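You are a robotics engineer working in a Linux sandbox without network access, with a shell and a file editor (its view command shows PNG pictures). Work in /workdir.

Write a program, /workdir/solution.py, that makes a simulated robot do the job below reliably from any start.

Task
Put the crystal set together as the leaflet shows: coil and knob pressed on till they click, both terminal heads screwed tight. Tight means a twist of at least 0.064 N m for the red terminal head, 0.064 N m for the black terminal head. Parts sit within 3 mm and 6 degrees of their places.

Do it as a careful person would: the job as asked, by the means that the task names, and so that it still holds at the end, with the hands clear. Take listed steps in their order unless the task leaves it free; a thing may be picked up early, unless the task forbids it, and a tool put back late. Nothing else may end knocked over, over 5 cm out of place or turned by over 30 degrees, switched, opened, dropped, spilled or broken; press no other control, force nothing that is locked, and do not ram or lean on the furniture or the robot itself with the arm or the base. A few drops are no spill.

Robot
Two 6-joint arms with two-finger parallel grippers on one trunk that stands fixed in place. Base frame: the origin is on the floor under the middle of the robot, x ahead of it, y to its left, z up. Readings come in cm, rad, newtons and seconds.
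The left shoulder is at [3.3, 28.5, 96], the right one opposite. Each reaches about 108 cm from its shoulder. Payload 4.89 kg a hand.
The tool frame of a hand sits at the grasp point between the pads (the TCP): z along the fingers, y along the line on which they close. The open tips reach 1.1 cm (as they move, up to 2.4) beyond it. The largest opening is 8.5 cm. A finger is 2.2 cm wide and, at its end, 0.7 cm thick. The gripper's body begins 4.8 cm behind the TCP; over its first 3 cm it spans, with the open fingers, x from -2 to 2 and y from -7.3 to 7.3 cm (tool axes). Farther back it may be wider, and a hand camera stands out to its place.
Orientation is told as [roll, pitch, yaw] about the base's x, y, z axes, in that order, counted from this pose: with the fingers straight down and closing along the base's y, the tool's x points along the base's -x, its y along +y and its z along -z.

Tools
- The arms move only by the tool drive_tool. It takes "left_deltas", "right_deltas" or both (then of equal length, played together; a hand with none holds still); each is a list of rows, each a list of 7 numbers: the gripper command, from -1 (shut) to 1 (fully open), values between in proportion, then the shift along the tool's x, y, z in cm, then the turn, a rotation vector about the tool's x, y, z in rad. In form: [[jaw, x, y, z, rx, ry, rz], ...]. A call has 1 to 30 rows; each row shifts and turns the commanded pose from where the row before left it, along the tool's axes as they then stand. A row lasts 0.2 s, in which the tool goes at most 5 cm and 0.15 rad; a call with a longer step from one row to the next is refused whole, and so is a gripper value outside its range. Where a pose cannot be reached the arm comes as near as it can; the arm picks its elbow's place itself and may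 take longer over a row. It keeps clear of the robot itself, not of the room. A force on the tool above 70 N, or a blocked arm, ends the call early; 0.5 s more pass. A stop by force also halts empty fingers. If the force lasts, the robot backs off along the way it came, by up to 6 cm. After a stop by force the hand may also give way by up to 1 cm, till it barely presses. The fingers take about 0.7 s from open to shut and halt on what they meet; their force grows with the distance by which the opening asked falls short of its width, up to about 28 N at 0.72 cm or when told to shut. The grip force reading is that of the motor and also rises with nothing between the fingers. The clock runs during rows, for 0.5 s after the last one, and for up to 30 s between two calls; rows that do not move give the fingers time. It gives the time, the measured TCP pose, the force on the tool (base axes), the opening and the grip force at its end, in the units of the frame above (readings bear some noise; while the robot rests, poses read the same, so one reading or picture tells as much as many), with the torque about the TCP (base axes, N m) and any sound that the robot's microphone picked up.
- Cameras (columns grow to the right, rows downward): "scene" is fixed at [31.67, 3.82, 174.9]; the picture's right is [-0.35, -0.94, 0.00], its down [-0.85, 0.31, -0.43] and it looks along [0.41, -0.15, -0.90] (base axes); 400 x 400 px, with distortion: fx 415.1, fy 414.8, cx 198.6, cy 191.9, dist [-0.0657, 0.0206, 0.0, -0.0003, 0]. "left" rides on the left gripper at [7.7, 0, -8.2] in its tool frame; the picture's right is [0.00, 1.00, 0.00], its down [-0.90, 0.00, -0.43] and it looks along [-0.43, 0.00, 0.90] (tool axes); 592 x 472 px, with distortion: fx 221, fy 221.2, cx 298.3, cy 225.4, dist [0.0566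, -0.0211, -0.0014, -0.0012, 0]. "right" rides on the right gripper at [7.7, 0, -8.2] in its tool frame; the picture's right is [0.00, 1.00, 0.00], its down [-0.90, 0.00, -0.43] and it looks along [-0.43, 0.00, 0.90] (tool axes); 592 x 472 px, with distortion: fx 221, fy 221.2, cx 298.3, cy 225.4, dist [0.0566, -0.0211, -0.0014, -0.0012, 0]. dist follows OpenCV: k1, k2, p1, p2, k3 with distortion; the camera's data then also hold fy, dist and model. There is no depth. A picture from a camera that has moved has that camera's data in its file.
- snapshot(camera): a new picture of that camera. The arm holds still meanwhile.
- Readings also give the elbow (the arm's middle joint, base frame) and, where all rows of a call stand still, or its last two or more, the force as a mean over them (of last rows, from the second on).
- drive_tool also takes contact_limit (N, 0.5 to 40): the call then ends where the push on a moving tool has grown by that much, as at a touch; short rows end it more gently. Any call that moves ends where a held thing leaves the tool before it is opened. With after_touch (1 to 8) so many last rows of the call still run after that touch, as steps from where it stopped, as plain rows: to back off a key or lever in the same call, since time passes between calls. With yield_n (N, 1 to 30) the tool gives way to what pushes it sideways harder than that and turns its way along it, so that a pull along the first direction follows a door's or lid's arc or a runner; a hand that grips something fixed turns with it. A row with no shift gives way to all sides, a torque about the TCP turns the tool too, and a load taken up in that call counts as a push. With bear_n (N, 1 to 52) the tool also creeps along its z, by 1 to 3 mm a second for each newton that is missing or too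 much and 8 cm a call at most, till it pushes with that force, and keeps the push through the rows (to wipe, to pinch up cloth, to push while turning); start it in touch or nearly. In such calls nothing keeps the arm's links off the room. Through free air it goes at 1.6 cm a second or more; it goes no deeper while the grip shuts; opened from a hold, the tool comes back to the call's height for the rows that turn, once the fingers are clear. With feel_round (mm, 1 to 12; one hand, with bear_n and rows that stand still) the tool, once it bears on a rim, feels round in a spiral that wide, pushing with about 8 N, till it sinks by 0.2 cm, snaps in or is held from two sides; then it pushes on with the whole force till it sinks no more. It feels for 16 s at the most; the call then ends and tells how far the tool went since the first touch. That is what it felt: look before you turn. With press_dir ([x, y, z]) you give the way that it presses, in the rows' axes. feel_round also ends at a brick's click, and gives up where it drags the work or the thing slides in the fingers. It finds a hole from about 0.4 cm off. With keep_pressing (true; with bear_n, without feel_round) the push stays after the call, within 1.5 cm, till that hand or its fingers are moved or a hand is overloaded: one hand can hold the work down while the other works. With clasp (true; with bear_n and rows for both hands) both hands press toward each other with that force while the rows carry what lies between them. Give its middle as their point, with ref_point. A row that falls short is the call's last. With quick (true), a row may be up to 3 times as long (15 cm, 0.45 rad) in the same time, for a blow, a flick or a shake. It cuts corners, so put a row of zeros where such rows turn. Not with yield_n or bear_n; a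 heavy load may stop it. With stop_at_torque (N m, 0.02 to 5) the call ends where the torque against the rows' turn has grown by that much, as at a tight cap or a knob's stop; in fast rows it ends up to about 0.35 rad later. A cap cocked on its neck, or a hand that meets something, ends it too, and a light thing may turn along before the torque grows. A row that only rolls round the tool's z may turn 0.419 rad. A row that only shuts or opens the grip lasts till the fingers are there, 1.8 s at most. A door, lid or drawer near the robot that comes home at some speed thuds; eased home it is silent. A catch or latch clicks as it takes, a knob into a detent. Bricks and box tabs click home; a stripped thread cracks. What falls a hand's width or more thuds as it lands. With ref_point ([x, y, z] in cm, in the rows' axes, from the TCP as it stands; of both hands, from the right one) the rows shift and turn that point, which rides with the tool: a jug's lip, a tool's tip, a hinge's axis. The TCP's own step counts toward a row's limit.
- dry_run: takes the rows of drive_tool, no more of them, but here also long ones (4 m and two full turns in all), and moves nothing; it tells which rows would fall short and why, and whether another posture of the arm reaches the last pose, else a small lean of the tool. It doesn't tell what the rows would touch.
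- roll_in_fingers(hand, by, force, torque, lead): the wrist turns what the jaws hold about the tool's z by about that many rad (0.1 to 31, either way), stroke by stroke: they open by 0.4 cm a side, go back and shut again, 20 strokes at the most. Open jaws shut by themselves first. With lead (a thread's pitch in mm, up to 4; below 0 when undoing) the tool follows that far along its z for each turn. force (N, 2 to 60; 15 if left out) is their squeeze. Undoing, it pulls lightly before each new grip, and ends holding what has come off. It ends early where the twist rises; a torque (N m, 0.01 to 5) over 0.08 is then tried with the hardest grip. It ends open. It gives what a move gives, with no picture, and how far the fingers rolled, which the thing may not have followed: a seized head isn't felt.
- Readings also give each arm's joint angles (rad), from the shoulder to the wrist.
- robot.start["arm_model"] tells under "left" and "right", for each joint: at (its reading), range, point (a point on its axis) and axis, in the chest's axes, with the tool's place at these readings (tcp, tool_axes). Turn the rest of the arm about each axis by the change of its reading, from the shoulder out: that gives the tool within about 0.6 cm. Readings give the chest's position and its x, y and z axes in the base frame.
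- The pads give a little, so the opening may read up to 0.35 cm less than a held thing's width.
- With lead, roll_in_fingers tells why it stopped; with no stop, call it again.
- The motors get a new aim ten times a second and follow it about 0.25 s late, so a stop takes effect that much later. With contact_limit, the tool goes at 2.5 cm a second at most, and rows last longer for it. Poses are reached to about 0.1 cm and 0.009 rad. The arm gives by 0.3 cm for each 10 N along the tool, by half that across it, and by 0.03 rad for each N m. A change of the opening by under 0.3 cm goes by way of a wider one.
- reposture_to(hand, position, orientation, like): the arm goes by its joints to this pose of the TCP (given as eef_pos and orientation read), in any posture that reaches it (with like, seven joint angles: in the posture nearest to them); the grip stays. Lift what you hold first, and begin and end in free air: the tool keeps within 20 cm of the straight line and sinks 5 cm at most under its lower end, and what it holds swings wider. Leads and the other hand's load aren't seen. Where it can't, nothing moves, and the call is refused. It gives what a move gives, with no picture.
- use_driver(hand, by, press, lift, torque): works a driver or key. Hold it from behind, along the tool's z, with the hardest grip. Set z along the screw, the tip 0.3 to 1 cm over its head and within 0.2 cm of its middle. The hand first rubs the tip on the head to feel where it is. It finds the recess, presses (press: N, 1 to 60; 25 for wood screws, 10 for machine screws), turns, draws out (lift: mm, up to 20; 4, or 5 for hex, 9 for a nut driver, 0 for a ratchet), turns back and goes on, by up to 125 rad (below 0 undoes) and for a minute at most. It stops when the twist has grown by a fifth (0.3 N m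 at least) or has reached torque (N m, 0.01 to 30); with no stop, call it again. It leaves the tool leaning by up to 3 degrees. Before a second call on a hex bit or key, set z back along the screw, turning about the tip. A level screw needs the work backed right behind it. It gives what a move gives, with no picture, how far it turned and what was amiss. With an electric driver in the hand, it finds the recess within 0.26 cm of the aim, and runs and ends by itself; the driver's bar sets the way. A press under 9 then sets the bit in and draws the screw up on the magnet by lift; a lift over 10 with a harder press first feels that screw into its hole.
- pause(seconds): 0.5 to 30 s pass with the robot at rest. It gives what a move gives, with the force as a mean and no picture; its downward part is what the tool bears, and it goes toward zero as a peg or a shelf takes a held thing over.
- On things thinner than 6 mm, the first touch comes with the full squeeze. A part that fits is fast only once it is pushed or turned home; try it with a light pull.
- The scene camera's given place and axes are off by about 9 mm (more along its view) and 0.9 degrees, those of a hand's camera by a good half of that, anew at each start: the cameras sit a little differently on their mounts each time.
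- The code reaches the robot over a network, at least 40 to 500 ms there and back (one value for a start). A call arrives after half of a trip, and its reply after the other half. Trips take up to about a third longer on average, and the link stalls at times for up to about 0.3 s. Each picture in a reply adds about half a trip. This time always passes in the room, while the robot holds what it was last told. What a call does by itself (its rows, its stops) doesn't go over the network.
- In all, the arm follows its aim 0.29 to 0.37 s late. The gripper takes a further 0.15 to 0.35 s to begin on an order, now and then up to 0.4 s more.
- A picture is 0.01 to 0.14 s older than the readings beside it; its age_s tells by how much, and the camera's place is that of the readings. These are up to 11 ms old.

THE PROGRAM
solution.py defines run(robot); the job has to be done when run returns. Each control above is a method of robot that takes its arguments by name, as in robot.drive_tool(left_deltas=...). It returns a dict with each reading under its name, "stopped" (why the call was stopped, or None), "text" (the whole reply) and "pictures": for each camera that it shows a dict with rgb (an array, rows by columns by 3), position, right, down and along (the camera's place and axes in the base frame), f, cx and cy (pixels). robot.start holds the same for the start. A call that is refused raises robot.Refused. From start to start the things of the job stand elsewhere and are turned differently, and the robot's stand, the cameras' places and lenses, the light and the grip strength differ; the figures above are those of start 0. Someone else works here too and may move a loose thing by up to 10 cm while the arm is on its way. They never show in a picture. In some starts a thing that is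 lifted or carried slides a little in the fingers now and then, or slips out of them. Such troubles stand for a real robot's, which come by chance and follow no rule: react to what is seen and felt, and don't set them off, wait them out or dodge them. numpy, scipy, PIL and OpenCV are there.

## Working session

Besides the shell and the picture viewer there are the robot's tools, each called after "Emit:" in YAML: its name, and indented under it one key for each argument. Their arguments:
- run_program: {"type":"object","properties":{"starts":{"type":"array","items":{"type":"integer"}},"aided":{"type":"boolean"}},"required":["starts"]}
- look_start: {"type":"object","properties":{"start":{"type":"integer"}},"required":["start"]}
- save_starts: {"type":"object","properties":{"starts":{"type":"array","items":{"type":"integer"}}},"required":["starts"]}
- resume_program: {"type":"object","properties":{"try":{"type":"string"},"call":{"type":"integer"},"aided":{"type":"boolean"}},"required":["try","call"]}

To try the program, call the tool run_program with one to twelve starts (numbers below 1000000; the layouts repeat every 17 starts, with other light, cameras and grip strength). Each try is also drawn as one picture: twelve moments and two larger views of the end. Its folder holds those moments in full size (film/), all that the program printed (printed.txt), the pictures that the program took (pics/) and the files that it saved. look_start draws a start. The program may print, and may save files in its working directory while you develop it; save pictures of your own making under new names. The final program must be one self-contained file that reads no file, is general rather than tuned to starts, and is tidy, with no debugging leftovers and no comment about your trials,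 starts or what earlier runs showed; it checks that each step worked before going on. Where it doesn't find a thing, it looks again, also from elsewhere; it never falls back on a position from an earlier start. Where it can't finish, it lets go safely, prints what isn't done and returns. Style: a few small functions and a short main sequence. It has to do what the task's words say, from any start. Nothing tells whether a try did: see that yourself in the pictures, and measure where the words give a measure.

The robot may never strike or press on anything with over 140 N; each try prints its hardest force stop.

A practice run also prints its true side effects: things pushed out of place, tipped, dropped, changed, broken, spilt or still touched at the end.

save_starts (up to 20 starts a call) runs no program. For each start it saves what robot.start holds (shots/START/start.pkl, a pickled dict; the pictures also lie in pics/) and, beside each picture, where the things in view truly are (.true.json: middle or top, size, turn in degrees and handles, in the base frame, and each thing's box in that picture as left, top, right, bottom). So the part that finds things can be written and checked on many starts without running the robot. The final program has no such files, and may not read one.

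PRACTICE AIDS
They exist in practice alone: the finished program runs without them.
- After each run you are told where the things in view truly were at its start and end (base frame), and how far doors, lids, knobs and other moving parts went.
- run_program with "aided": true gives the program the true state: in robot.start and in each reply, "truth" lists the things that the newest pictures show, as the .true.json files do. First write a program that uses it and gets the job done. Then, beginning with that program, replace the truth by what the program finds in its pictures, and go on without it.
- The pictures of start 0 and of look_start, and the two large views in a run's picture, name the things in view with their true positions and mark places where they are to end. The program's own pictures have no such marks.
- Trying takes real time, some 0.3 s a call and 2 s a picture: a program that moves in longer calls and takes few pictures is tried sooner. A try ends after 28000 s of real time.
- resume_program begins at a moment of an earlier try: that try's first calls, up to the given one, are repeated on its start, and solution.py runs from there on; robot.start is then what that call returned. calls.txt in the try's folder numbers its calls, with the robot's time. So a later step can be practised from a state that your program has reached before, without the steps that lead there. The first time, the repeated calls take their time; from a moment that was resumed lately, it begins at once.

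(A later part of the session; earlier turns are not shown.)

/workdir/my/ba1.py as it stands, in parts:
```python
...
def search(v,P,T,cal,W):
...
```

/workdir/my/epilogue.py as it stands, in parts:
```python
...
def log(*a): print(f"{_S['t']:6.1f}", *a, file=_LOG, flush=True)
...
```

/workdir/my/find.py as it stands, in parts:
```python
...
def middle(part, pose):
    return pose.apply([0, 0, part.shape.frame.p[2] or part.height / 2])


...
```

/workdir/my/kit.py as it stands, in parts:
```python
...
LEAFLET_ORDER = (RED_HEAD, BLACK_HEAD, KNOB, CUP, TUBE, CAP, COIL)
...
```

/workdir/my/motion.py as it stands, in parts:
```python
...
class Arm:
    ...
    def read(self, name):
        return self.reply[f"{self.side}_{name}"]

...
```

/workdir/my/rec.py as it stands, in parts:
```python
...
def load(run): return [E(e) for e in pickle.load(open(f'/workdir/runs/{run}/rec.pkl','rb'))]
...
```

```bash
cd /workdir; cat my/plan.py my/cell.py
```

```text
# ---------------------------------------------------------------- choosing grips

HOVER, OPENING, SLOW_TURN = 3.2, 1.2, 0.7
LEANS = (0.0, 0.2, 0.4, 0.55, 0.7, -0.2, -0.4, -0.6, -0.8, -0.95)

Grip = namedtuple("Grip", "cost tool width")
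Move = namedtuple("Move", "cost side grip turned goal")


def grip_at(cost, height, R, width, beyond_axis=0.0, across=0.0):
    """A grip, in the part's frame, whose finger tips end that far beyond a point of the part's axis."""
    return Grip(cost, Pose(UP * height - R @ [across, 0, tip_length(width) - beyond_axis], R), width)


def round_grips(part):
    """Grips on a round part; the longer the line along which the pads touch it, the better."""
    low, high = part.band
    for lean, across, lift in product(LEANS, (0.55, 0.0, -0.4), (0.2, 0.5, 1.1, 1.5)):
        slant = abs(math.sin(lean))
        height = low + lift + (1.1 - across) * slant
        touch = min(high - height, (1.1 + across) / max(slant, 0.3))
        if touch > 0.35 and (lean or not across):
            yield grip_at(3 / touch, height, tool_axes(0, lean), part.width, across=across * np.sign(lean))


def coil_grips():
    """Grips on the two faces of the coil's top or across its ring; one that lies flat is taken with the pads' corners."""
    centre = COIL_SHAPE.frame.p[2]
    for lean in LEANS:
        yield grip_at(0.0, 8.15, tool_axes(0, lean), COIL.width, beyond_axis=2.0)
        for roll, deep in product((0.0, 0.25, -0.25, 0.5, -0.5), (1.2, 0.0)):
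            yield grip_at(4.0 - 3 * deep, centre, tool_axes(np.pi / 2, lean, roll), RING_WIDTH, beyond_axis=deep)
        corner = (0.45 * math.cos(lean) - 1.1) * np.sign(lean)
        yield grip_at(6.0, centre, tool_axes(np.pi / 2, lean), RING_WIDTH, 0.45 * abs(math.sin(lean)), corner)


def grips(part):
    """Grips from the side of the part's top, the best first."""
    return sorted(coil_grips() if part is COIL else round_grips(part), key=itemgetter(0))


def laying_grips(part):
    """Grips from the side or from the foot, with which a part can only be laid down."""
    if part is COIL:
        return [grip_at(2.0, COIL_SHAPE.frame.p[2], tool_axes(np.pi / 2, np.pi / 2), RING_WIDTH, beyond_axis=0.45)]
    flip = Pose(UP * part.height, turn("x", np.pi))
    crosswise = [grip_at(2.0, np.mean(part.band), tool_axes(0, lean), part.width, beyond_axis=0.3 * part.width)
                 for lean in (np.pi / 2, 1.2, -1.2, 1.9)]
    return crosswise + [grip._replace(tool=flip @ grip.tool) for grip in grips(part)]


def turns(part):
    """The turns about its axis that leave a part as it is."""
    return (0.0, np.pi) if part is COIL else TURNS


def effort(side, tool, width, blocks):
    """How awkward it is to come down to this tool pose and work the fingers there; infinite if it cannot be done."""
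    if not reaches(side, tool.shifted(UP * HOVER)):
        return np.inf
    arm, room = posture(side, tool), clearances(side, tool, width + OPENING, blocks)
    if room.min() < 0 or clearances(side, tool, width, blocks).min() < 0:
        return np.inf
    strain = 3 * (1 + tool.R[2, 2]) + 0.1 * abs(arm.wrist_angle) + 0.3 * max(arm.length - 77, 0)
    return strain + np.exp(-room / 0.5).sum() + 1.5 * hidden(tool.apply(2 * UP), tool.shifted(UP * HOVER), blocks)


def best_move(part, source, goals, ways, hands, blocks):
    """The easiest move to one of the goals with one of the ways to grip, or None. hands gives the cost of each."""
    best = Move(np.inf, None, None, None, None)
    for grip, side in product(ways if goals else (), hands):
        cost = grip.cost + hands[side]
        if cost < best.cost:
            taking, turned = min((effort(side, source.turned(t) @ grip.tool, grip.width, blocks), t) for t in turns(part))
            if cost + taking < best.cost:
                putting, goal = best_goal(side, grip, goals, blocks)
                best = min(best, Move(cost + taking + putting, side, grip, turned, goal), key=itemgetter(0))
    return best if best.side else None


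def best_goal(side, grip, goals, blocks):
    return min(((effort(side, goal @ grip.tool, grip.width, blocks), goal) for goal in goals), key=itemgetter(0))


def free_spots(part, near, board, blocks):
    """Three free spots of the board that both hands reach well."""
    spots = board.apply(grid(np.arange(-22, 23, 4.0), np.arange(-11.5, 10, 3.5), BOARD_Z).reshape(-1, 3))
    room = distances(spots, [one for one in blocks if one.top > BOARD_Z]).min(1) - part.rim[0]
    stretch = np.max([np.linalg.norm(spots - shoulder, axis=1) for shoulder in SHOULDER.values()], 0)
    merit = np.minimum(room, 6) - 0.15 * stretch.clip(88) - 0.05 * np.linalg.norm(spots - near, axis=1)
    return spots[np.argsort(-merit)[:3]]


def standing_goals(part, spots):
    return [resting(part, spot, BOARD_Z, turn("z", yaw)) for spot, yaw in product(spots, TURNS)]


def lying_goals(part, spots, blocks):
    """Lying poses from which a hand can take the part by its top, to stand it up."""
    low_grips = [grip for grip in grips(part) if grip.tool.tilt < np.pi - 0.6]
    flat = turn("x" if part is COIL else "y", np.pi / 2)
    poses = [resting(part, spot, BOARD_Z, turn("z", yaw) @ flat) for spot, yaw in product(spots, TURNS)]
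    poses = [pose for pose in poses if any(effort(side, pose.turned(t) @ grip.tool, grip.width, blocks) < 6
                                           for grip, side, t in product(low_grips, SHOULDER, (0, np.pi)))]
    return poses + [pose.turned(np.pi) for pose in poses]


def best_strokes(head, pose, hands, blocks):
    """The hand, grip and range of angles with which a terminal head is turned in the longest strokes."""
    options = []
    angles = np.arange(0, 4 * np.pi, np.pi / 24)
    for side, lean in product(hands, LEANS[:5]):
        grip = next(grip for grip in grips(head) if np.allclose(grip.tool.R, tool_axes(0, lean)))
        tools = [pose.turned(angle) @ grip.tool for angle in angles[:48]]
        free = [reaches(side, tool) and clearances(side, tool, grip.width + OPENING, blocks).min() > 0.4 for tool in tools]
        for run_of_angles, in ndimage.find_objects(ndimage.label(free * 2)[0]):
            low, high = angles[run_of_angles][[0, -1]]
            if high - low > SLOW_TURN:
                options.append(((high - low - 0.3) * (1 - 0.2 * hands[side] - 0.5 * lean), side, grip, low, high))
    if not options:
        raise Trouble(f"no hand can turn the {head.name}")
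    return max(options, key=itemgetter(0))[1:]


# ---------------------------------------------------------------- the robot at the table

PARKED = {"left": Pose([35, 52, 112], FINGERS_DOWN), "right": Pose([35, -52, 112], FINGERS_DOWN)}


class Cell:
    """The robot and what it knows of the things on the table. One arm works, the other stays parked."""

    def __init__(self, robot):
        self.robot = robot
        self.arms = {side: Arm(robot, side) for side in SHOULDER}
        self.arm = self.arms["right"]
        self.mounts = {camera: np.zeros(6) for camera in ("scene", *SHOULDER)}
        self.calibrated = set()
        self.board = self.base = None
        self.loose = {}      # the last known pose of each part that is not yet in its place
        self.fitted = []     # the parts seen in their places
        self.fast = set()    # those that have clicked or are screwed tight
        self.misses = []     # parts and the spots from which they could not be put on
        self.surveys, self.first_survey = 0, None
        self.held = self.grip = None
        self.sitting = None  # the held part's pose in tool axes, as the camera showed it

    def home(self, part, screwed=False):
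        screwed = part in HEADS and (screwed or part in self.fast)
        return self.base @ Pose(part.home - UP * THREAD_LENGTH * screwed)

    def forget(self, part):
        """Gives up the part's pose, so that it is sought again."""
        if part in self.loose:
            self.misses.append((part, middle(part, self.loose.pop(part))))

    def places(self, but=None):
        places = {**self.loose, **{part: self.home(part) for part in self.fitted}}
        return {part: pose for part, pose in places.items() if part not in (but, self.held)}

    def blocks(self, but=None):
        """What is in the hand's way; until the things are found, all the room that they may take."""
        if self.board is None:
            return [block(Pose([0, 0, 0]), 120, 0, 50, 99, 95.0)]
        if not self.loose and not self.fitted:
            return surroundings(self.board) + [block(self.board, 0, 0, *BOARD_HALF, 82.0), part_block(COIL, self.board @ Pose(COIL.holder))]
        parts = [part_block(part, pose) for part, pose in self.places(but).items()]
        return surroundings(self.board) + base_blocks(self.base) + parts

    def cover(self, but=None):
        """The shapes that may hide something from the camera."""
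        held = [(self.held.shape, self.held_pose)] if self.held else []
        return [(part.shape, pose) for part, pose in self.places(but).items()] + held

    @property
    def held_pose(self):
        return self.arm.tool @ self.grip.tool.inverse()

    @property
    def hands(self):
        """What it costs to use each hand. Where an arm is parked over the board, the other has no room to work."""
        over = [side for side in SHOULDER if beyond(self.board, BOARD_HALF, PARKED[side].p) < 12]
        return {side: 0.0 if side == self.arm.side else 1.0 for side in over or SHOULDER}

    def heading(self, point):
        x, y, _ = point - SHOULDER[self.arm.side]
        return math.atan2(y, x)

    def travel(self, goal, gap=None, tolerance=1.5):
        """Takes the hand to the goal, high enough to pass over loose parts wherever they are."""
        arm = self.arm
        load = self.grip.tool.inverse().apply(body(self.held)) if self.held else ()
        blocks = self.blocks() + [block(Pose([0, 0, 0]), 0, 0, 199, 199, BOARD_Z + TUBE.height)]
        poses = route(arm.side, arm.aim, goal, gap or arm.gap_asked, blocks, load)
        if arm.drive(poses, gap):
            raise Trouble(arm.reply["stopped"])
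        if np.linalg.norm(arm.tool.p - goal.p) > tolerance:
            raise Trouble("the arm did not get there")

    def park(self):
        self.travel(PARKED[self.arm.side])

    def snapshot(self):
        side = self.arm.side
        return View(self.robot.snapshot(camera=side)["pictures"][side], self.mounts[side], self.arm.gap)

    def look_from(self, tool):
        self.travel(tool, tolerance=15)
        return self.snapshot()

    def look(self, target, yaw, distance, but=None, slant=0.0):
        return self.look_from(viewpoint(self.arm.side, target, yaw, slant, distance, self.arm.gap_asked, self.blocks(but)))


# ---------------------------------------------------------------- looking

SURVEY = ((18, -11, 0.0), (0, -11, 0.0), (-18, -11, 0.0), (-18, 8, -0.8), (0, 8, 0.0), (18, 8, 0.8))
SEARCH_ORDER = (RED_HEAD, COIL, KNOB, CAP, BLACK_HEAD, CUP, TUBE)
BASE_SEEN, PART_SURE, PART_SEEN = 0.45, 0.55, 0.42

Survey = namedtuple("Survey", "side views base")


def get_bearings(cell):
    """Finds the board and parks both arms. If the board does not show at first, it looks again with the arms away."""
    views = [View(picture, cell.mounts[camera], None if camera == "scene" else FULL_GAP)
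             for camera, picture in cell.robot.start["pictures"].items()]
    for side in SHOULDER:
        cell.arm = cell.arms[side]
        cell.park()
    views.append(View(cell.robot.snapshot(camera="scene")["pictures"]["scene"], cell.mounts["scene"]))
    cell.board = find_board(views)
    for y in (-35, 0, 25):
        if cell.board is None:
            cell.travel(Pose([60, y, 115], tool_axes(0, 0.5)))
            views.append(cell.snapshot())
            cell.board = find_board(views)
    if cell.board is None:
        raise Trouble("the board is not to be seen")
    if cell.arm.side not in cell.hands:
        cell.park()
        cell.arm = cell.arms["left"]


def sight_base(cell, far_views=()):
    """Three close views fix the base's pose and, the first time, how this hand's camera is mounted."""
    centre, side = cell.base.p + UP * PANEL_Z, cell.arm.side
    views = [cell.look(centre, cell.heading(centre) + turned, far) for turned, far in ((1.4, 19), (0, 25), (-1.4, 19))]
    score, base, mount = fit_base(cell.base, [*views, *far_views], cell.cover(), float(side not in cell.calibrated))
    if score < BASE_SEEN:
        raise Trouble("the base is not where it was")
    cell.base, cell.mounts[side][:] = base, mount
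    cell.calibrated.add(side)
    return views


def refit_base(cell, views):
    """Corrects the base's pose from close views."""
    base = fit(BASE, cell.base, views, SLIDING / 3, (6, 4, 3, 2, 1.5, 1.5), cell.cover())
    if support(BASE, base, views, cell.cover()) < BASE_SEEN - 0.1:
        raise Trouble("the base is not where it was")
    cell.base = base


def use_hand(cell, side):
    if side != cell.arm.side:
        cell.park()
        cell.arm = cell.arms[side]
    if side not in cell.calibrated:
        sight_base(cell)


def floors(cell, spot):
    """The heights on which a thing may rest near this spot."""
    on_base, on_board = beyond(cell.base, BASE_HALF, spot), beyond(cell.board, BOARD_HALF, spot)
    levels = ((PANEL_Z, on_base < 0.5), (BOARD_Z, on_base > -0.5 and on_board < 1), (TABLE_Z, on_board > -1))
    return [height for height, possible in levels if possible]


def seats(cell, part):
    """The frames in which the part sits on the base or in its holder."""
    screwed = [cell.home(part, screwed=True)] if part in HEADS else []
    return [cell.home(part), *screwed] + ([cell.board @ Pose(part.holder)] if part.holder else [])


def footings(cell, part, spot):
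    """The frames near this spot in which the part may stand."""
    return [seat for seat in seats(cell, part) if np.linalg.norm((seat.p - spot)[:2]) < 3] + [
        Pose([*spot[:2], floor], cell.board.R) for floor in floors(cell, spot)]


def overview(cell):
    """Views of the whole board: those of the first survey once more, to see what has changed, and some from other sides."""
    first = cell.first_survey
    cell.arm.rise(max(BOARD_Z + 16 - cell.arm.aim.p[2], 0))
    if first:
        use_hand(cell, first.side)
    cell.arm.set_gap(FULL_GAP)
    views = [cell.look_from(view.tool) for view in first.views] if first else []
    yaw = cell.board.yaw + np.pi / 2 + (0.0, -0.7, 0.7)[cell.surveys % 3]
    cell.surveys += 1
    return views + [cell.look(cell.board.apply([x, y, BOARD_Z]), yaw + turned, 26) for x, y, turned in SURVEY]


def survey(cell):
    """Looks over the whole board and finds the base and the loose parts."""
    views = overview(cell)
    base = find_base(views, cell.board)
    if base is None:
        raise Trouble("the base is not to be seen")
    cell.base = base
    sight_base(cell, nearest_views(views, base.p + UP * PANEL_Z, 2))
    cell.board = fit(BOARD, find_board(views) or cell.board, views, SLIDING, (6, 4, 3, 2))
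    cell.loose = {part: pose for part, pose in cell.loose.items() if still_there(cell, part, pose, views)}
    for part in SEARCH_ORDER:
        if part not in cell.places():
            cell.loose[part] = likeliest_pose(cell, part, views)
    cell.first_survey = cell.first_survey or Survey(cell.arm.side, views, cell.base)


def resight(cell, part, pose, views):
    """How well the views bear out the part's edges and its colour close to this pose, and its pose there."""
    cover = cell.cover(part)
    pose = fit(part.shape, pose, views, SLIDING * [0.2, 0.2, 0, 0, 0, 0], FINELY, cover)
    return support(part.shape, pose, views, cover), colour_share(part, pose, views), pose


def still_there(cell, part, pose, views):
    edges, colour, _ = resight(cell, part, pose, nearest_views(views, pose.p))
    return edges > PART_SEEN - 0.08 and colour > 0.4


def likeliest_pose(cell, part, views):
    """Where the part most likely is, as if it stood there. Only a close look tells whether it has fallen over."""
    taken = [part_block(other, pose) for other, pose in cell.places().items()]
    options = []
    for merit, spot in SearchArea(cell.board, cell.base).spots(part, views, cell.first_survey, taken, seats(cell, part)):
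        score, pose = standing_pose(part, footings(cell, part, spot), nearest_views(views, spot + UP * BOARD_Z), cell.cover())
        misses = sum(other is part and np.linalg.norm((spot - missed)[:2]) < 2 for other, missed in cell.misses)
        pose = pose if score > PART_SEEN else pose.shifted((spot - pose.p) * [1, 1, 0])
        options.append((merit + 4 * score ** 3 - 0.3 * misses, pose))
    return max(options, key=itemgetter(0))[1]


def at_home(cell, part, pose):
    """Whether this pose is the part's place. Parts whose fit is heard or felt need only be seen near it."""
    x, y, z = middle(part, pose) - middle(part, cell.home(part))
    off = math.hypot(x, y, max(z, 0))
    return off < 0.9 and pose.tilt < 0.2 if part in cell.fast or part.click_force else off < 0.3 and pose.tilt < 0.1


def examine(cell, part):
    """Looks closely at a part from two sides, or from five if it does not plainly stand upright."""
    spot = middle(part, cell.loose[part])
    heading = cell.heading(spot) + (0.0, 0.5, -0.5)[len(cell.misses) % 3]
    views = [cell.look(spot, heading + turned, 19, part) for turned in (-0.7, 0.8)]
    if beyond(cell.base, BASE_HALF, spot) < 0:
        refit_base(cell, views)
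    frames, cover = footings(cell, part, spot), cell.cover(part)
    score, pose = standing_pose(part, frames, views, cover)
    if score < (PART_SEEN if at_home(cell, part, pose) else PART_SURE):
        views += [cell.look(spot, heading + turned, 20, part, slant=0.45) for turned in (2.2, 0.0, -2.2)]
        fallen_score, fallen = fallen_pose(part, spot, floors(cell, spot), views, cover, cell.loose[part])
        score, pose = standing_pose(part, frames, views, cover)
        if fallen_score > score + 0.05:
            score, pose = fallen_score, fallen
    if score + 0.04 * at_home(cell, part, pose) < PART_SEEN or colour_share(part, pose, views) < 0.3:
        raise Trouble(f"the {part.name} is not where it was expected")
    cell.loose[part] = pose
```

```bash
cd /workdir; cat my/job.py; cat my/stress.py; cat my/epilogue.py
```

```text
# ---------------------------------------------------------------- handling parts

SETTLING = np.array([0.12, 0.08, 0.12, 0.01, 0.05, 0.01])


def plan(cell, part):
    """The move that takes the part home, or else one that stands it on a free spot, or lays it there, or None."""
    source, blocks = cell.loose[part], cell.blocks(part)
    spots = free_spots(part, source.p, cell.board, blocks)
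    homes = [cell.home(part).turned(t) for t in turns(part)] if source.tilt < 0.08 or part.holder else []
    move = best_move(part, source, homes, grips(part), cell.hands, blocks)
    if not move and not part.holder:
        move = best_move(part, source, standing_goals(part, spots), grips(part), cell.hands, blocks)
    if not move and source.tilt > 1:
        move = best_move(part, source, lying_goals(part, spots, blocks), laying_grips(part), cell.hands, blocks)
    return move


def check_held(cell, part, width):
    if abs(cell.arm.gap - width) > 0.3:
        cell.held = None
        raise Trouble(f"the {part.name} is not in the hand")


def confirm(cell, part):
    """A last look at the part from over it, unless something hides it."""
    if not hidden(middle(part, cell.loose[part]), cell.arm.tool, cell.blocks(part)):
        edges, colour, cell.loose[part] = resight(cell, part, cell.loose[part], [cell.snapshot()])
        if min(edges, colour) < 0.3:
            raise Trouble(f"the {part.name} has been moved")


def grasp(cell, part, move):
    """Closes the fingers on the part and notes how it sits between them."""
    arm, grip = cell.arm, move.grip
    cell.travel((cell.loose[part].turned(move.turned) @ grip.tool).shifted(UP * HOVER), grip.width + OPENING)
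    confirm(cell, part)
    tool = cell.loose[part].turned(move.turned) @ grip.tool
    if arm.go(tool.shifted(UP * 1.0), step=1.0, contact_limit=8) or arm.go(tool, step=0.5, still=1, contact_limit=8):
        raise Trouble(f"something is in the way of the {part.name}")
    landed = tool.step_to(arm.tool) * [1, 0, 1, 0, 0, 0]
    arm.set_gap(0)
    cell.held, cell.grip = part, grip._replace(tool=grip.tool.stepped(landed))
    check_held(cell, part, grip.width)
    view = cell.snapshot()
    cell.sitting = fit(part.shape, cell.grip.tool.inverse(), [view.within(view.tool)], SETTLING, FINELY)


def notice_slide(cell, view):
    """Corrects the grip if the view shows that the part has slid down between the pads; the tall coil also swings."""
    down, swings = view.tool.R.T @ -UP, cell.held is COIL
    pads = Pose([0, 0, 1.4], turn("y", math.atan2(down[0], down[2])))
    shape, views = cell.held.shape.placed(pads.inverse() @ cell.sitting), [view.within(view.tool @ pads)]
    guesses = [Pose(UP * drop, turn("y", swings * drop * swing)) for drop, swing in product((0, 0.4, 0.8), (0, -0.2, 0.2))]
    slides = [fit(shape, guess, views, [0.03, 0.02, 0.4, 0, 0.05 * swings, 0], FINELY) for guess in guesses]
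    score, slide = max(((support(shape, slide, views), slide) for slide in slides), key=itemgetter(0))
    if slide.p[2] > 0.15 and score > support(shape, guesses[0], views) + 0.08:
        slide = pads @ slide @ pads.inverse()
        cell.grip, cell.sitting = cell.grip._replace(tool=cell.grip.tool @ slide.inverse()), slide @ cell.sitting


def carry(cell, goal):
    """Brings the held part over its goal and looks how it sits in the fingers. Returns that view."""
    cell.arm.rise(HOVER)
    cell.travel((goal @ cell.grip.tool).shifted(UP * HOVER))
    check_held(cell, cell.held, cell.grip.width)
    view = cell.snapshot()
    notice_slide(cell, view)
    return view


def lower(cell, goal, depth=0.0):
    """Lowers the held part till it bears; if it stops on the rim of a hole, it feels round. Returns how far it is left too high."""
    arm, tool = cell.arm, goal @ cell.grip.tool
    above = tool.shifted(UP * (depth + 0.4))
    if not arm.go(above, step=1.0, still=1, contact_limit=8):
        arm.go(above, still=1)
        arm.go(tool, step=0.15, still=1, touching=True, contact_limit=6)
    arm.press(5, [arm.aim] * 8)
    if depth and arm.tool.p[2] - tool.p[2] > depth - 0.35:
        arm.press(8, [arm.aim] * 2, feel_round=5)
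    return arm.tool.p[2] - tool.p[2]


def release(cell, pose):
    part = cell.held
    cell.arm.set_gap(cell.grip.width + OPENING)
    cell.held, cell.loose[part] = None, pose
    cell.arm.rise(HOVER)


def set_down(cell, goal):
    carry(cell, goal)
    lower(cell, goal, cell.held.depth if cell.held.holder and goal.tilt < 0.1 else 0.0)
    release(cell, goal)


def insert(cell, goal):
    """Puts the held part into its place on the base and presses it on if it has to click."""
    arm, part = cell.arm, cell.held
    on_base = cell.base.inverse() @ goal
    refit_base(cell, [carry(cell, goal)])
    goal, arm.clicks = cell.base @ on_base, 0
    if lower(cell, goal, part.depth) > part.depth - 0.3 and not arm.clicks:
        raise Trouble(f"the {part.name} does not find its seat")
    check_held(cell, part, cell.grip.width)
    if part.click_force:
        press_home(cell)
    release(cell, goal)


def press_home(cell):
    """Presses the held part on; if it does not click, once more and harder, with a slight rocking."""
    arm, part = cell.arm, cell.held
    arm.press(part.click_force, [arm.aim] * 10)
    if not arm.clicks:
        rocking = [arm.aim.shifted(shift) for shift in ring(0.2, 0)[:, :3]]
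        arm.press(1.3 * part.click_force, 2 * rocking + [arm.aim] * 5)
    if arm.clicks:
        cell.fast.add(part)
    arm.press(2, [arm.aim] * 8)


def press_again(cell, goal):
    """Sets the held part straight, which sits in its place but has not clicked, and presses it on."""
    arm, tool = cell.arm, goal @ cell.grip.tool
    arm.clicks = 0
    arm.press(4, line(arm.aim, Pose([*tool.p[:2], arm.aim.p[2]], tool.R), step=0.1))
    press_home(cell)
    release(cell, goal)


def let_go(cell):
    """Frees the hand after trouble: a part that it still holds is set down, in its holder if it has one."""
    arm, part = cell.arm, cell.held
    if not part or abs(arm.gap - cell.grip.width) > 0.3:
        cell.held = None
        arm.set_gap(max(arm.gap_asked, min(arm.gap + OPENING, FULL_GAP)))
        return arm.rise(HOVER)
    blocks = cell.blocks()
    spots = free_spots(part, arm.tool.p, cell.board, blocks)
    if part.holder:
        goals = [cell.loose[part].turned(t) for t in turns(part)]
    else:
        goals = standing_goals(part, spots) if cell.grip.tool.tilt > 2.1 else lying_goals(part, spots, blocks)
    set_down(cell, best_goal(arm.side, cell.grip, goals, blocks)[1])


# ---------------------------------------------------------------- the terminal heads

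TIGHT = 0.11    # N m; the 0.064 asked for, with a margin for the noise of the readings


def angles_between(start, end, step):
    return np.linspace(start, end, math.ceil(abs(end - start) / step) + 1)


def stroke(cell, head, hold, start, end, step):
    """Turns the head with a light grip, as far as it runs freely. Returns whether the twist rose."""
    cell.arm.set_gap(head.width - 0.32)
    check_held(cell, head, head.width)
    return cell.arm.drive([hold(a) for a in angles_between(start, end, step)], touching=True, stop_at_torque=0.07)


def tighten(cell, head, hold, start):
    """Turns the head in small steps with a firm grip. Returns whether the twist measured has become enough."""
    arm, twists = cell.arm, [0.0]
    arm.set_gap(head.width - 0.7)
    for angle in angles_between(start, start - SLOW_TURN, 0.05)[1:]:
        arm.drive([hold(angle)], touching=True)
        twists.append(arm.twist(cell.home(head).p))
        if np.mean(twists[-2:]) > TIGHT:
            return True
    return False


def screw_tight(cell, head):
    """Runs the head down its post stroke by stroke, then tightens it."""
    side, grip, low, high = best_strokes(head, Pose(cell.home(head, screwed=True).p), cell.hands, cell.blocks(head))
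    use_hand(cell, side)
    arm, angle, step = cell.arm, (low + high) / 2, 0.39 if grip.tool.R[2, 2] < -0.999 else 0.14

    def hold(at):
        return Pose(cell.home(head, screwed=True).p).turned(at) @ grip.tool

    cell.travel(within_reach(side, hold(angle).shifted(UP * HOVER)), grip.width + OPENING)
    refit_base(cell, [cell.snapshot()])
    if arm.go(hold(angle), step=1.0, contact_limit=8):
        raise Trouble(f"something is in the way of the {head.name}")
    free_strokes, resists = math.ceil(THREAD_TURN / (high - low)), False
    for count in range(1, free_strokes + 8):
        arm.drive([hold(a) for a in angles_between(angle, high, step)])
        arm.go(hold(high))
        if resists and tighten(cell, head, hold, high):
            cell.fast.add(head)
            arm.set_gap(grip.width + OPENING)
            return arm.rise(HOVER)
        resists = stroke(cell, head, hold, high - SLOW_TURN * resists, low, step) or count >= free_strokes
        angle = (low + high) / 2 + wrap((arm.tool @ grip.tool.inverse()).yaw - (low + high) / 2)
        arm.set_gap(grip.width + OPENING)
    raise Trouble(f"the {head.name} does not get tight")


# ---------------------------------------------------------------- the job

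ATTEMPTS = 16


def move_on(cell, part, placed):
    """Takes the part to its place, or to where that is easier."""
    move = plan(cell, part)
    if not move:
        raise Trouble(f"no hand can take the {part.name}")
    use_hand(cell, move.side)
    grasp(cell, part, move)
    (press_again if placed else insert if np.isclose(move.goal.p[2], part.home[2]) else set_down)(cell, move.goal)


def advance(cell, part):
    """Looks at a part and takes the next step for it. Returns whether it is seen to be done."""
    if part not in cell.loose:
        survey(cell)
    move = not at_home(cell, part, cell.loose[part]) and plan(cell, part)
    use_hand(cell, move.side if move else cell.arm.side)
    examine(cell, part)
    placed = at_home(cell, part, cell.loose[part])
    if placed and part in HEADS and part not in cell.fast:
        screw_tight(cell, part)
    elif placed and (part in cell.fast or not part.click_force):
        return True
    else:
        move_on(cell, part, placed)
    return False


def put_on(cell, part):
    troubled = False
    for _ in range(ATTEMPTS):
        try:
            if troubled:
                let_go(cell)
                cell.forget(part)
                troubled = False
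            if advance(cell, part):
                cell.fitted.append(part)
                del cell.loose[part]
                return
        except Trouble as trouble:
            print(f"Trying again: {trouble}.")
            troubled = True
    raise Trouble(f"the {part.name} could not be put on")


def look_over(cell):
    """Looks at the whole set. Returns the parts that no longer show in their places; the cup is hidden by then."""
    views = sight_base(cell)
    doubtful = [part for part in cell.fitted if part is not CUP and resight(cell, part, cell.home(part), views)[0] < 0.3]
    for part in doubtful:
        cell.fitted.remove(part)
        cell.loose[part] = cell.home(part)
    return doubtful


def run(robot):
    cell = Cell(robot)
    try:
        get_bearings(cell)
        for part in LEAFLET_ORDER:
            put_on(cell, part)
        for part in look_over(cell):
            put_on(cell, part)
        print("The crystal set is put together.")
    except (Trouble, robot.Refused) as trouble:
        print(f"Stopped: {trouble}. Not done:", ", ".join(part.name for part in LEAFLET_ORDER if part not in cell.fitted))
        with suppress(Trouble, robot.Refused):
            let_go(cell)
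    with suppress(Trouble, robot.Refused):
        cell.park()


# ================= DEV ONLY: deliberate drops
import random
_dropped = set()
_travel = Cell.travel
def _t(s, goal, gap=None, tolerance=1.5):
    if s.held and s.held not in _dropped and _in('insert'):
        _dropped.add(s.held); arm = s.arm
        rnd = random.Random(int(arm.tool.p[0] * 1000))
        load = s.grip.tool.inverse().apply(body(s.held))
        poses = route(arm.side, arm.aim, goal, arm.gap_asked, s.blocks() + [block(Pose([0, 0, 0]), 0, 0, 199, 199, BOARD_Z + TUBE.height)], load)[:28]
        k = rnd.randint(1, max(len(poses) - 2, 1)); poses = poses[:k + 5]
        jaw = 2 * (s.grip.width + 0.8) / FULL_GAP - 1
        rows = [[-1.0 if i < k else jaw] + [round(float(v), 5) for v in a.step_to(b)] for i, (a, b) in enumerate(zip([arm.aim] + poses, poses))]
        arm.reply = s.robot.drive_tool(**{arm.side + '_deltas': rows}); arm.aim = arm.tool; arm.gap_asked = s.grip.width + 0.8
        log('!! DROP', s.held.name, k, len(poses)); print('drop', s.held.name)
        raise Trouble('dropped')
    _travel(s, goal, gap, tolerance)
Cell.travel = _t
THREAD_LENGTH = 0.0
def screw_tight(c, head): c.fast.add(head)
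_put = put_on
def put_on(c, part):
    t = _S['t']
    if part in HEADS or (part is CAP and TUBE not in c.fitted): return
    try: _put(c, part); print('OK', part.name, round(_S['t'] - t))
    except Trouble as e:
        print('FAILED', part.name); log('!! FAILED', part.name); let_go(c); c.loose.pop(part, None)
        if part in SEARCH_ORDER: globals()['SEARCH_ORDER'] = tuple(p for p in SEARCH_ORDER if p is not part)
ATTEMPTS = 9
look_over = lambda c: []


# ================= DEV ONLY
import sys, time, traceback, pickle
_run = run
_NAMES = {'red terminal head': RED_HEAD, 'black terminal head': BLACK_HEAD, 'cream skirted knob': KNOB, 'crystal cup': CUP,
          'glass tube': TUBE, 'whisker cap': CAP, 'green ring coil': COIL}
_S = dict(t=0, truth={}, cell=None, n=0, pics=0, rec=[])
_LOG = open('log.txt', 'w')
def _f(v, n=2): return '[' + ' '.join(f'{x:.{n}f}' for x in np.ravel(v)) + ']'
def log(*a): print(f"{_S['t']:6.1f}", *a, file=_LOG, flush=True)
def _tr(name):
    t = _S['truth'].get(name)
    return '' if not t else f"TRUE {t['centre']} yaw {t['yaw']} tilt {t['tilt']} z {t['foot_top_z']} (t={t['t']})"
def _tp(part): return _tr([n for n, p in _NAMES.items() if p is part][0])
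def _stack():
    f, out = sys._getframe(2), []
    while f and len(out) < 3:
        n = f.f_code.co_name
        if n not in ('drive', 'go', 'wrapped', '<listcomp>', 'call', '_stack'): out.append(n)
        f = f.f_back
    return '<'.join(out)
class _Proxy:
    def __init__(s, r):
        s.r, s.start, s.Refused = r, r.start, r.Refused
    def __getattr__(s, name):
        def call(**k):
            r = getattr(s.r, name)(**k); _S['t'] = r.get('time_s', _S['t']); _S['n'] += 1
            c = _S['cell']; h = c.arm.side
            if name == 'snapshot':
                for t in r.get('truth', []) or []: _S['truth'][t['name']] = dict(t, t=_S['t'])
                p = dict(r['pictures'][k['camera']]); p['png'] = cv2.imencode('.png', p.pop('rgb'))[1].tobytes()
                _S['rec'].append(dict(cam=k['camera'], pic=p, t=_S['t'], where=_stack(), gap=c.arm.gap, truth=r.get('truth'), mount=c.mounts[k['camera']].copy(),
                    held=c.held and c.held.name, grip=c.held and (c.grip.tool.p, c.grip.tool.R), base=c.base and (c.base.p, c.base.R), board=c.board and (c.board.p, c.board.R),
                    places={p.name: (q.p, q.R) for p, q in c.places().items()}))
                log(f"#{_S['n']} snap {len(_S['rec'])-1}", _stack(), ('held ' + _f(middle(c.held, c.held_pose)) + ' ' + _tp(c.held)) if c.held else '')
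            else:
                o = {a: (round(float(b), 2) if np.isscalar(b) else '') for a, b in k.items() if 'deltas' not in a}
                x = [l[:150] for l in r['text'].split('\n') if not l.startswith(('left_', 'left j', 'right_', 'right j', 'chest', 'time_s', 'truth'))]
                log(f"#{_S['n']}", h[0], _stack(), len(k.get(h + '_deltas', [])), o or '', _f(r[h + '_eef_pos']), _f(r[h + '_orientation']), 'F', _f(r[h + '_force'], 1),
                    'T', _f(r[h + '_wrist_torque']), 'gap', r[h + '_finger_gap'], r[h + '_grasp_force'], *x)
            return r
        return call
def _wrap(name, after):
    f = globals()[name]
    def wrapped(*a, **k):
        t = time.process_time()
        try: r = f(*a, **k)
        except Trouble as e:
            log('!! TROUBLE in', name, e); raise
        try: m = after(r, *a, **k)
        except Exception as e: m = 'LOGERR ' + repr(e)
        if m is not None: log('>>', name, f'({time.process_time()-t:.1f}s)', m)
        return r
    globals()[name] = wrapped
def _pose(part, p): return f"{part.name} mid {_f(middle(part, p))} foot z {p.p[2]:.2f} tilt {math.degrees(p.tilt):.0f} yaw {math.degrees(p.yaw):.0f}"
def _base(c): return f"{_f(c.base.p[:2])} {math.degrees(c.base.yaw):.1f} {_tr('crystal set')}"
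def _in(n): return any(f.function == n for f in __import__('inspect').stack(0))
_wrap('standing_pose', lambda r, part, *a, **k: None if _in('survey') else f'{r[0]:.2f} ' + _pose(part, r[1]))
_wrap('fallen_pose', lambda r, part, *a, **k: f'{r[0]:.2f} ' + _pose(part, r[1]))
_wrap('colour_share', lambda r, *a: None if sys._getframe(2).f_code.co_name == 'resight' else f'{r:.2f}')
_wrap('support', lambda r, *a: None if sys._getframe(2).f_code.co_name in ('<genexpr>', 'fit_base', 'resight', 'notice_slide') else f'{r:.2f}')
_wrap('likeliest_pose', lambda r, c, part, v: _pose(part, r) + ' ' + _tp(part))
_wrap('examine', lambda r, c, part: _pose(part, c.loose[part]) + ' ' + _tp(part) + ' home ' + _f(middle(part, c.home(part))))
_wrap('sight_base', lambda r, c, *a: _base(c) + ' mount ' + _f(c.mounts[c.arm.side], 3))
_wrap('refit_base', lambda r, c, v: _base(c))
_wrap('plan', lambda r, c, part: 'NONE' if not r else f"{part.name} {r.side} cost {r.cost:.2f} grip {r.grip.cost:.2f} w {r.grip.width} {_f(tool_angles(r.grip.tool.R))} {_f(r.grip.tool.p)} goal {_f(r.goal.p)} tilt {r.goal.tilt:.1f}")
_wrap('best_strokes', lambda r, *a: f"{r[0]} lean {tool_angles(r[1].tool.R)[1]:.2f} span {r[3]-r[2]:.2f}")
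_wrap('grasp', lambda r, c, part, m: _pose(part, c.loose[part]))
_wrap('lower', lambda r, c, goal, *a: f"{c.held.name} off {_f(c.held_pose.p - goal.p)}")
_wrap('press_home', lambda r, c: f"{c.held.name} clicks {c.arm.clicks} foot {c.held_pose.p[2]:.2f}")
_ns = notice_slide
def notice_slide(c, v):
    g = c.grip; _ns(c, v)
    if g is not c.grip: log('!! SLIDE', c.held.name, _f(g.tool.step_to(c.grip.tool)), 'now', _f(middle(c.held, c.held_pose)), _tp(c.held))
_wrap('resight', lambda r, c, part, *a: f'{part.name} {r[0]:.2f} {r[1]:.2f}')
_wrap('tighten', lambda r, *a: str(r))
for _n in ('survey', 'advance', 'insert', 'screw_tight', 'let_go', 'confirm'): _wrap(_n, lambda r, *a: None)
_init = Cell.__init__
def _new(s, r): _S['cell'] = s; _init(s, r)
Cell.__init__ = _new
def run(robot):
    try: _run(_Proxy(robot))
    except Exception:
        log(traceback.format_exc()); print(traceback.format_exc()[-300:])
    pickle.dump(_S['rec'], open('rec.pkl', 'wb'))
    print('time', _S['t'], 'calls', _S['n'], 'cpu', round(time.process_time()))
```

```bash
cd /workdir; cat my/fcases.py; echo ------; cat my/t21.py; echo -----; cat my/t7.py; echo ----; cat my/rec.py; echo ---; cat my/sh; cat my/lg; ls my/fcases | head -50; ls runs | tail -30
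```

```text
"""Groups of five close views of a part that truly leans or lies."""
exec(open('/workdir/my/rec.py').read())
import glob
os.makedirs('/workdir/my/fcases',exist_ok=True)
for run in sorted(g for a in sys.argv[1:] for g in glob.glob('/workdir/runs/'+a+'*')):
    run=run.split('/')[-1]; R=load(run); i=0; n={}
    while i+5<=len(R):
        if not all('examine' in R[j]['where'] for j in range(i,i+5)): i+=1; continue
        G=R[i:i+5]; T={}
        for e in G: T.update(e['T'])
        v=G[0]['view']; d=unit(v.tool.R@np.array([-.3,0,1])); tgt=v.camera.p+19*d
        p=min(G[0]['PL'],key=lambda p:np.linalg.norm(middle(p,G[0]['PL'][p])-tgt)); t=T.get(p.name)
        if t and t['tilt']>8 and np.linalg.norm((middle(p,G[0]['PL'][p])-t['centre'])[:2])<3.5:
            key=(p.name,round(t['centre'][0]),round(t['centre'][1])); n[key]=n.get(key,0)+1
            if n[key]<=2:
                pickle.dump(dict(G=[dict(e) for e in G],part=p.name,t=t),open(f'/workdir/my/fcases/{run}_{i}.pkl','wb'))
                print(run,i,p.name,t['centre'],t['tilt'],t['yaw'],middle(p,G[0]['PL'][p]).round(1))
        i+=5
------
exec(open('/workdir/my/rec.py').read())
import glob,types
ims=[]
for f in sorted(g for a in sys.argv[1:] for g in glob.glob('/workdir/my/fcases/*'+a+'*')):
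    c=pickle.load(open(f,'rb')); G=[E(e) for e in c['G']]; p=P[c['part']]; t=c['t']; V=[e['view'] for e in G]
    PL=G[-1]['PL']; cell=types.SimpleNamespace(base=G[-1]['B'],board=Pose(*G[-1]['board'])); spot=middle(p,PL[p])
    cover=[(q.shape,z) for q,z in PL.items() if q is not p]; t0=time.time()
    sc,pose=fallen_pose(p,spot,floors(cell,spot),V,cover,Pose([0,0,0])); t1=time.time()-t0
    s2,_=standing_pose(p,[Pose([*spot[:2],z],cell.board.R) for z in floors(cell,spot)],V,cover)
    m=pose.apply([0,0,p.height/2])
    print(f.split('/')[-1][:-4],p.name[:6],f'{t1:.0f}s fallen {sc:.2f} stand {s2:.2f} col {colour_share(p,pose,V):.2f} err',(m-t['centre']).round(1),'tilt',round(pose.tilt*57.3),t['tilt'],flush=True)
    for v in (V[0],V[2],V[4]):
        pts,_=p.shape.edges(pose.inverse().apply(v.camera.p)); ims.append(crop(v,pose.apply(pts),m,50+p.height*9,260))
save(ims,6)
-----
exec(open('my/t2.py').read().split("if __name__")[0])
for i in (46,39,35,44):
    d,c=setup(i)
    for part in (RED_HEAD,CUP,TUBE,CAP,COIL,KNOB):
        keep=c.loose[part]; out=[]; t0=time.time()
        spot=free_spots(part,c.board.p,c.board,c.blocks(part))[0]
        for R_ in ([turn('x',np.pi)] if part is RED_HEAD else [])+[turn('z',y)@turn('x',1.0 if part is KNOB else np.pi/2) for y in np.arange(4)*np.pi/2+.3]:
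            c.loose[part]=resting(part,spot,BOARD_Z,R_); s=''
            for k in range(4):
                m=plan(c,part)
                if not m: s+='FAIL'; break
                s+=f"{m.side[0]}{m.cost:.0f}"+('H' if abs(m.goal.p[2]-part.home[2])<.01 else 'S' if m.goal.tilt<.1 else 'L'); c.loose[part]=m.goal
                if s[-1]=='H': break
            out.append(s)
        c.loose[part]=keep; print(i,part.name,out,f'{time.time()-t0:.0f}s',flush=True)
----
"""load(run) -> list of recorded views (dev)."""
import pickle,sys,os,re,math,time
sys.path.insert(0,'/workdir/my'); import data
import numpy as np, cv2
src=''.join(open('/workdir/my/'+f+'.py').read() for f in 'motion cam edges kit find room plan cell job'.split())
exec(src)
N={'red terminal head': RED_HEAD, 'black terminal head': BLACK_HEAD, 'cream skirted knob': KNOB, 'crystal cup': CUP,'glass tube': TUBE, 'whisker cap': CAP, 'green ring coil': COIL}
P={p.name:p for p in LEAFLET_ORDER}
class E(dict):
    def __missing__(e,k):
        if k=='rgb': return cv2.imdecode(np.frombuffer(e['pic']['png'],np.uint8),1)
        if k=='view': return View(dict(e['pic'],rgb=e['rgb']),e['mount'].copy(),None if e['cam']=='scene' else e['gap'])
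        if k=='T': return {(N[t['name']].name if t['name'] in N else t['name']):t for t in (e['truth'] or [])}
        if k=='B': return e['base'] and Pose(*e['base'])
        if k=='PL': return {P[n]:Pose(*q) for n,q in e['places'].items()}
        raise KeyError(k)
def load(run): return [E(e) for e in pickle.load(open(f'/workdir/runs/{run}/rec.pkl','rb'))]
def ls(R):
    for i,e in enumerate(R): print(i,e['t'],e['cam'][0],e['where'],e['held'] or '')
crop=data.overlay; save=data.save
---
#!/bin/bash
# sh RUN name n: key events for one part after its drop
awk -v n="$2" '$0 ~ "DROP "n {on=1} on && $0 ~ "FAILED "n {print; exit} on' /workdir/runs/$1/log.txt | grep "DROP\|likeliest_pose.*$2\|examine\|fallen_pose\|standing_pose\|>> plan\|TROUBLE in advance\|resight $2\|>> grasp\|>> lower\|colour_share\|SLIDE" | grep -v "snap \|travel<\|TROUBLE in examine" | sed -e 's/terminal head/head/' -e 's/([0-9.]*s) //' -e 's/ (t=[0-9.]*)//' -e 's/ home.*//' -e 's/likeliest_pose/lk/' -e "s/$2 //" | head -${3:-20} | cut -c1-190
#!/bin/bash
# lg RUN_DIR [from_t to_t]: compact log
awk -v a=${2:-0} -v b=${3:-99999} '{ if ($3=="support") { n++; last=$0 } else { if ($1+0>=a && $1+0<=b) { if (n==1) print last; print }; n=0 } }' /workdir/runs/$1/log.txt | sed -e 's/terminal head/head/' -e 's/stopped in row/STOP row/' -e 's/(\(right\|left\) hand): //' -e 's/; the commanded pose.*//' -e 's/([0-9.]*s) //' -e 's/<advance\(<put_on\)\?//' -e "s/{'contact_limit': \([0-9.]*\)}/cl\1/" -e "s/'press_dir': ''//" -e 's/the force on the tool changed by as much as was asked/touch/' -e 's/ (t=[0-9.]*)//' -e 's/the \(right\|left\) tool went since the first touch/went/'
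017_start12_14.pkl
017_start12_28.pkl
018_start55_109.pkl
018_start58_41.pkl
018_start63_14.pkl
018_start63_29.pkl
019_start73_32.pkl
020_start80_15.pkl
020_start80_172.pkl
020_start88_253.pkl
020_start91_421.pkl
020_start95_441.pkl
020_start95_455.pkl
018_start62
018_start63
018_start64
019_start65
019_start66
019_start67
019_start68
019_start69
019_start70
019_start72
019_start73
019_start75
019_start77
019_start78
019_start79
020_start80
020_start87
020_start88
020_start91
020_start95
021_start105
021_start108
021_start110
021_start115
022_start120
022_start122
022_start123
022_start126
022_start130
022_start133
```

```bash
cd /workdir; sed -i "s/all('examine' in R\[j\]\['where'\] for j in range(i,i+5))/all(R[j]['where'].endswith('look_from<look') or 'examine' in R[j]['where'] for j in range(i,i+5))/" my/fcases.py; grep -m5 "snap" runs/022_start122/log.txt | cut -c1-120; grep -n "snap\|>> fallen_pose" runs/022_start122/log.txt | grep -B6 fallen_pose | cut -c1-150 | head -40
```

```text
   5.8 #3 snap 0 get_bearings<run<run 
  13.0 #7 snap 1 snapshot<look_from<look 
  15.2 #9 snap 2 snapshot<look_from<look 
  17.4 #11 snap 3 snapshot<look_from<look 
  19.9 #13 snap 4 snapshot<look_from<look 
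193: 260.5 #140 snap 54 snapshot<look_from<look 
203: 275.2 #142 snap 55 snapshot<look_from<look 
205: 278.8 #144 snap 56 snapshot<look_from<look 
210: 282.6 #146 snap 57 snapshot<look_from<look 
212: 287.2 #148 snap 58 snapshot<look_from<look 
214: 291.8 #150 snap 59 snapshot<look_from<look 
215: 291.8 >> fallen_pose (3.4s) 0.24 crystal cup mid [77.05 11.52 80.28] foot z 80.28 tilt 90 yaw 47
--
252: 345.7 #184 snap 74 snapshot<look_from<look 
262: 362.0 #186 snap 75 snapshot<look_from<look 
264: 365.2 #188 snap 76 snapshot<look_from<look 
267: 367.0 #190 snap 77 snapshot<look_from<look 
269: 369.5 #192 snap 78 snapshot<look_from<look 
271: 371.8 #194 snap 79 snapshot<look_from<look 
272: 371.8 >> fallen_pose (3.2s) 0.35 crystal cup mid [74.04 33.08 74.68] foot z 74.68 tilt 90 yaw -137
--
309: 423.4 #228 snap 94 snapshot<look_from<look 
319: 442.5 #230 snap 95 snapshot<look_from<look 
321: 446.1 #232 snap 96 snapshot<look_from<look 
324: 449.6 #234 snap 97 snapshot<look_from<look 
326: 453.8 #236 snap 98 snapshot<look_from<look 
328: 458.4 #238 snap 99 snapshot<look_from<look 
329: 458.4 >> fallen_pose (6.0s) 0.22 crystal cup mid [66.72 -8.22 74.68] foot z 74.68 tilt 90 yaw 47
--
366: 513.4 #272 snap 114 snapshot<look_from<look 
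376: 531.3 #274 snap 115 snapshot<look_from<look 
378: 536.7 #276 snap 116 snapshot<look_from<look 
381: 539.9 #278 snap 117 snapshot<look_from<look 
383: 543.3 #280 snap 118 snapshot<look_from<look 
385: 550.4 #282 snap 119 snapshot<look_from<look 
386: 550.4 >> fallen_pose (3.1s) 0.21 crystal cup mid [41.97 20.19 75.32] foot z 74.57 tilt 51 yaw 77
--
423: 603.0 #316 snap 134 snapshot<look_from<look 
433: 618.9 #318 snap 135 snapshot<look_from<look 
435: 622.5 #320 snap 136 snapshot<look_from<look 
440: 626.2 #322 snap 137 snapshot<look_from<look 
442: 631.0 #324 snap 138 snapshot<look_from<look 
444: 635.6 #326 snap 139 snapshot<look_from<look 
445: 635.6 >> fallen_pose (3.0s) 0.27 crystal cup mid [72.16 10.22 80.28] foot z 80.28 tilt 90 yaw 167
--
```

```bash
cd /workdir; cat > my/fcases.py <<'EOF'
"""Groups of five close views of a part that truly leans or lies."""
exec(open('/workdir/my/rec.py').read())
import glob
os.makedirs('/workdir/my/fcases',exist_ok=True)
for run in sorted(g for a in sys.argv[1:] for g in glob.glob('/workdir/runs/'+a+'*')):
    run=run.split('/')[-1]; R=load(run); n={}; last=None
    for l in open(f'/workdir/runs/{run}/log.txt'):
        m=re.search(r' snap (\d+) ',l)
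        if m: last=int(m[1])
        if '>> fallen_pose' not in l: continue
        p=[q for q in LEAFLET_ORDER if q.name in l][0]; i=last-4
        G=R[i:i+5]; T={}
        for e in G: T.update(e['T'])
        t=T.get(p.name)
        if t and t['tilt']>8 and np.linalg.norm((middle(p,G[0]['PL'][p])-t['centre'])[:2])<3.5:
            key=(p.name,round(t['centre'][0]),round(t['centre'][1])); n[key]=n.get(key,0)+1
            if n[key]<=2:
                pickle.dump(dict(G=[dict(e) for e in G],part=p.name,t=t),open(f'/workdir/my/fcases/{run}_{i}.pkl','wb'))
                print(run,i,p.name,t['centre'],t['tilt'],t['yaw'],middle(p,G[0]['PL'][p]).round(1))
EOF
python3 my/fcases.py 022
```

```text
022_start120 84 glass tube [60.3, 20.6, 76.7] 90 169.0 [60.3 20.4 77.1]
022_start120 118 whisker cap [76.2, 0.5, 76.7] 121 100.0 [76.3 -0.  77.2]
022_start120 178 whisker cap [76.2, 0.5, 76.7] 121 100.0 [75.6  0.9 77.2]
022_start120 283 coil [85.6, -11.5, 77.6] 71 -97.0 [ 85.4 -10.8  80.9]
022_start122 281 coil [81.5, -17.0, 75.9] 91 -21.0 [ 79.8 -15.3  80.9]
022_start123 29 knob [77.4, -16.5, 76.8] 123 -102.0 [ 78.3 -16.2  76.1]
022_start123 49 knob [77.4, -16.5, 76.8] 123 -102.0 [ 78.2 -16.4  76.1]
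022_start123 427 coil [72.6, -1.3, 78.3] 127 -64.0 [72.1 -2.7 80.9]
022_start123 447 coil [72.6, -1.3, 78.3] 127 -64.0 [72.3 -2.5 80.9]
022_start123 458 coil [65.9, -9.4, 75.9] 91 60.0 [ 67.1 -10.   75.8]
022_start123 479 coil [65.9, -9.4, 75.9] 91 60.0 [ 65.5 -12.   80.9]
022_start126 151 whisker cap [80.1, 14.6, 76.7] 87 -162.0 [79.5 14.5 77.2]
022_start126 232 whisker cap [80.1, 14.6, 76.7] 90 -168.0 [79.5 14.6 77.2]
022_start126 297 coil [97.8, -0.6, 76.8] 84 92.0 [96.2 -0.7 80.9]
022_start126 317 coil [97.8, -0.6, 76.8] 84 92.0 [97.  -1.8 80.9]
022_start130 54 crystal cup [62.5, -16.8, 74.7] 90 135.0 [ 62.6 -16.1  75.2]
022_start130 109 whisker cap [63.8, 18.5, 76.6] 121 126.0 [63.8 18.7 76.1]
022_start130 130 whisker cap [63.4, 19.4, 75.9] 94 99.0 [63.1 19.4 76.1]
022_start130 170 whisker cap [63.4, 19.4, 75.9] 94 99.0 [63.4 19.6 76.1]
022_start130 274 coil [88.6, -11.9, 77.6] 71 -24.0 [ 87.6 -12.   80.9]
022_start133 55 crystal cup [85.5, -6.1, 75.8] 90 141.0 [85.5 -6.  76.3]
022_start133 63 crystal cup [73.1, -2.3, 75.8] 90 75.0 [73.4 -2.3 75.8]
022_start133 71 crystal cup [73.4, -2.3, 76.3] 180 -144.0 [73.4 -2.3 76.3]
022_start133 79 crystal cup [88.5, 3.5, 80.9] 180 -132.0 [88.5  3.5 80.9]
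022_start133 103 glass tube [81.4, 9.1, 76.7] 90 -173.0 [81.1  9.  77.1]
022_start133 163 glass tube [81.4, 9.1, 76.7] 90 -173.0 [81.2  9.1 77.1]
022_start133 270 coil [76.7, 6.2, 75.9] 91 -71.0 [78.4  4.9 80.9]
022_start133 278 coil [69.2, 1.4, 75.9] 91 -120.0 [70.6  0.6 75.8]
```

```bash
cd /workdir; python3 my/t21.py 022_start120_1 022_start123_29 022_start123_49 022_start126_151 022_start126_232 022_start130_1
```

```text
022_start120_118 whiske 4s fallen 0.32 stand 0.26 col 0.76 err [ 0.2 -0.2  0.2] tilt 22 121
022_start120_178 whiske 4s fallen 0.60 stand 0.19 col 0.95 err [ 0.   0.1 -0.1] tilt 119 121
022_start123_29 knob 4s fallen 0.26 stand 0.15 col 0.81 err [1.  0.2 0.5] tilt 76 123
022_start123_49 knob 4s fallen 0.23 stand 0.16 col 0.89 err [1.3 0.2 0.7] tilt 63 123
022_start126_151 whiske 4s fallen 0.58 stand 0.25 col 0.82 err [ 0.   0.1 -0. ] tilt 88 87
022_start126_232 whiske 4s fallen 0.57 stand 0.23 col 0.79 err [ 0.   0.  -0.1] tilt 90 90
022_start130_109 whiske 7s fallen 0.42 stand 0.30 col 0.91 err [ 0.1  0.2 -0.2] tilt 39 121
022_start130_130 whiske 4s fallen 0.38 stand 0.23 col 0.76 err [ 0.1  0.1 -0.2] tilt 64 94
022_start130_170 whiske 4s fallen 0.55 stand 0.26 col 0.81 err [ 0.1 -0.  -0.1] tilt 94 94
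```

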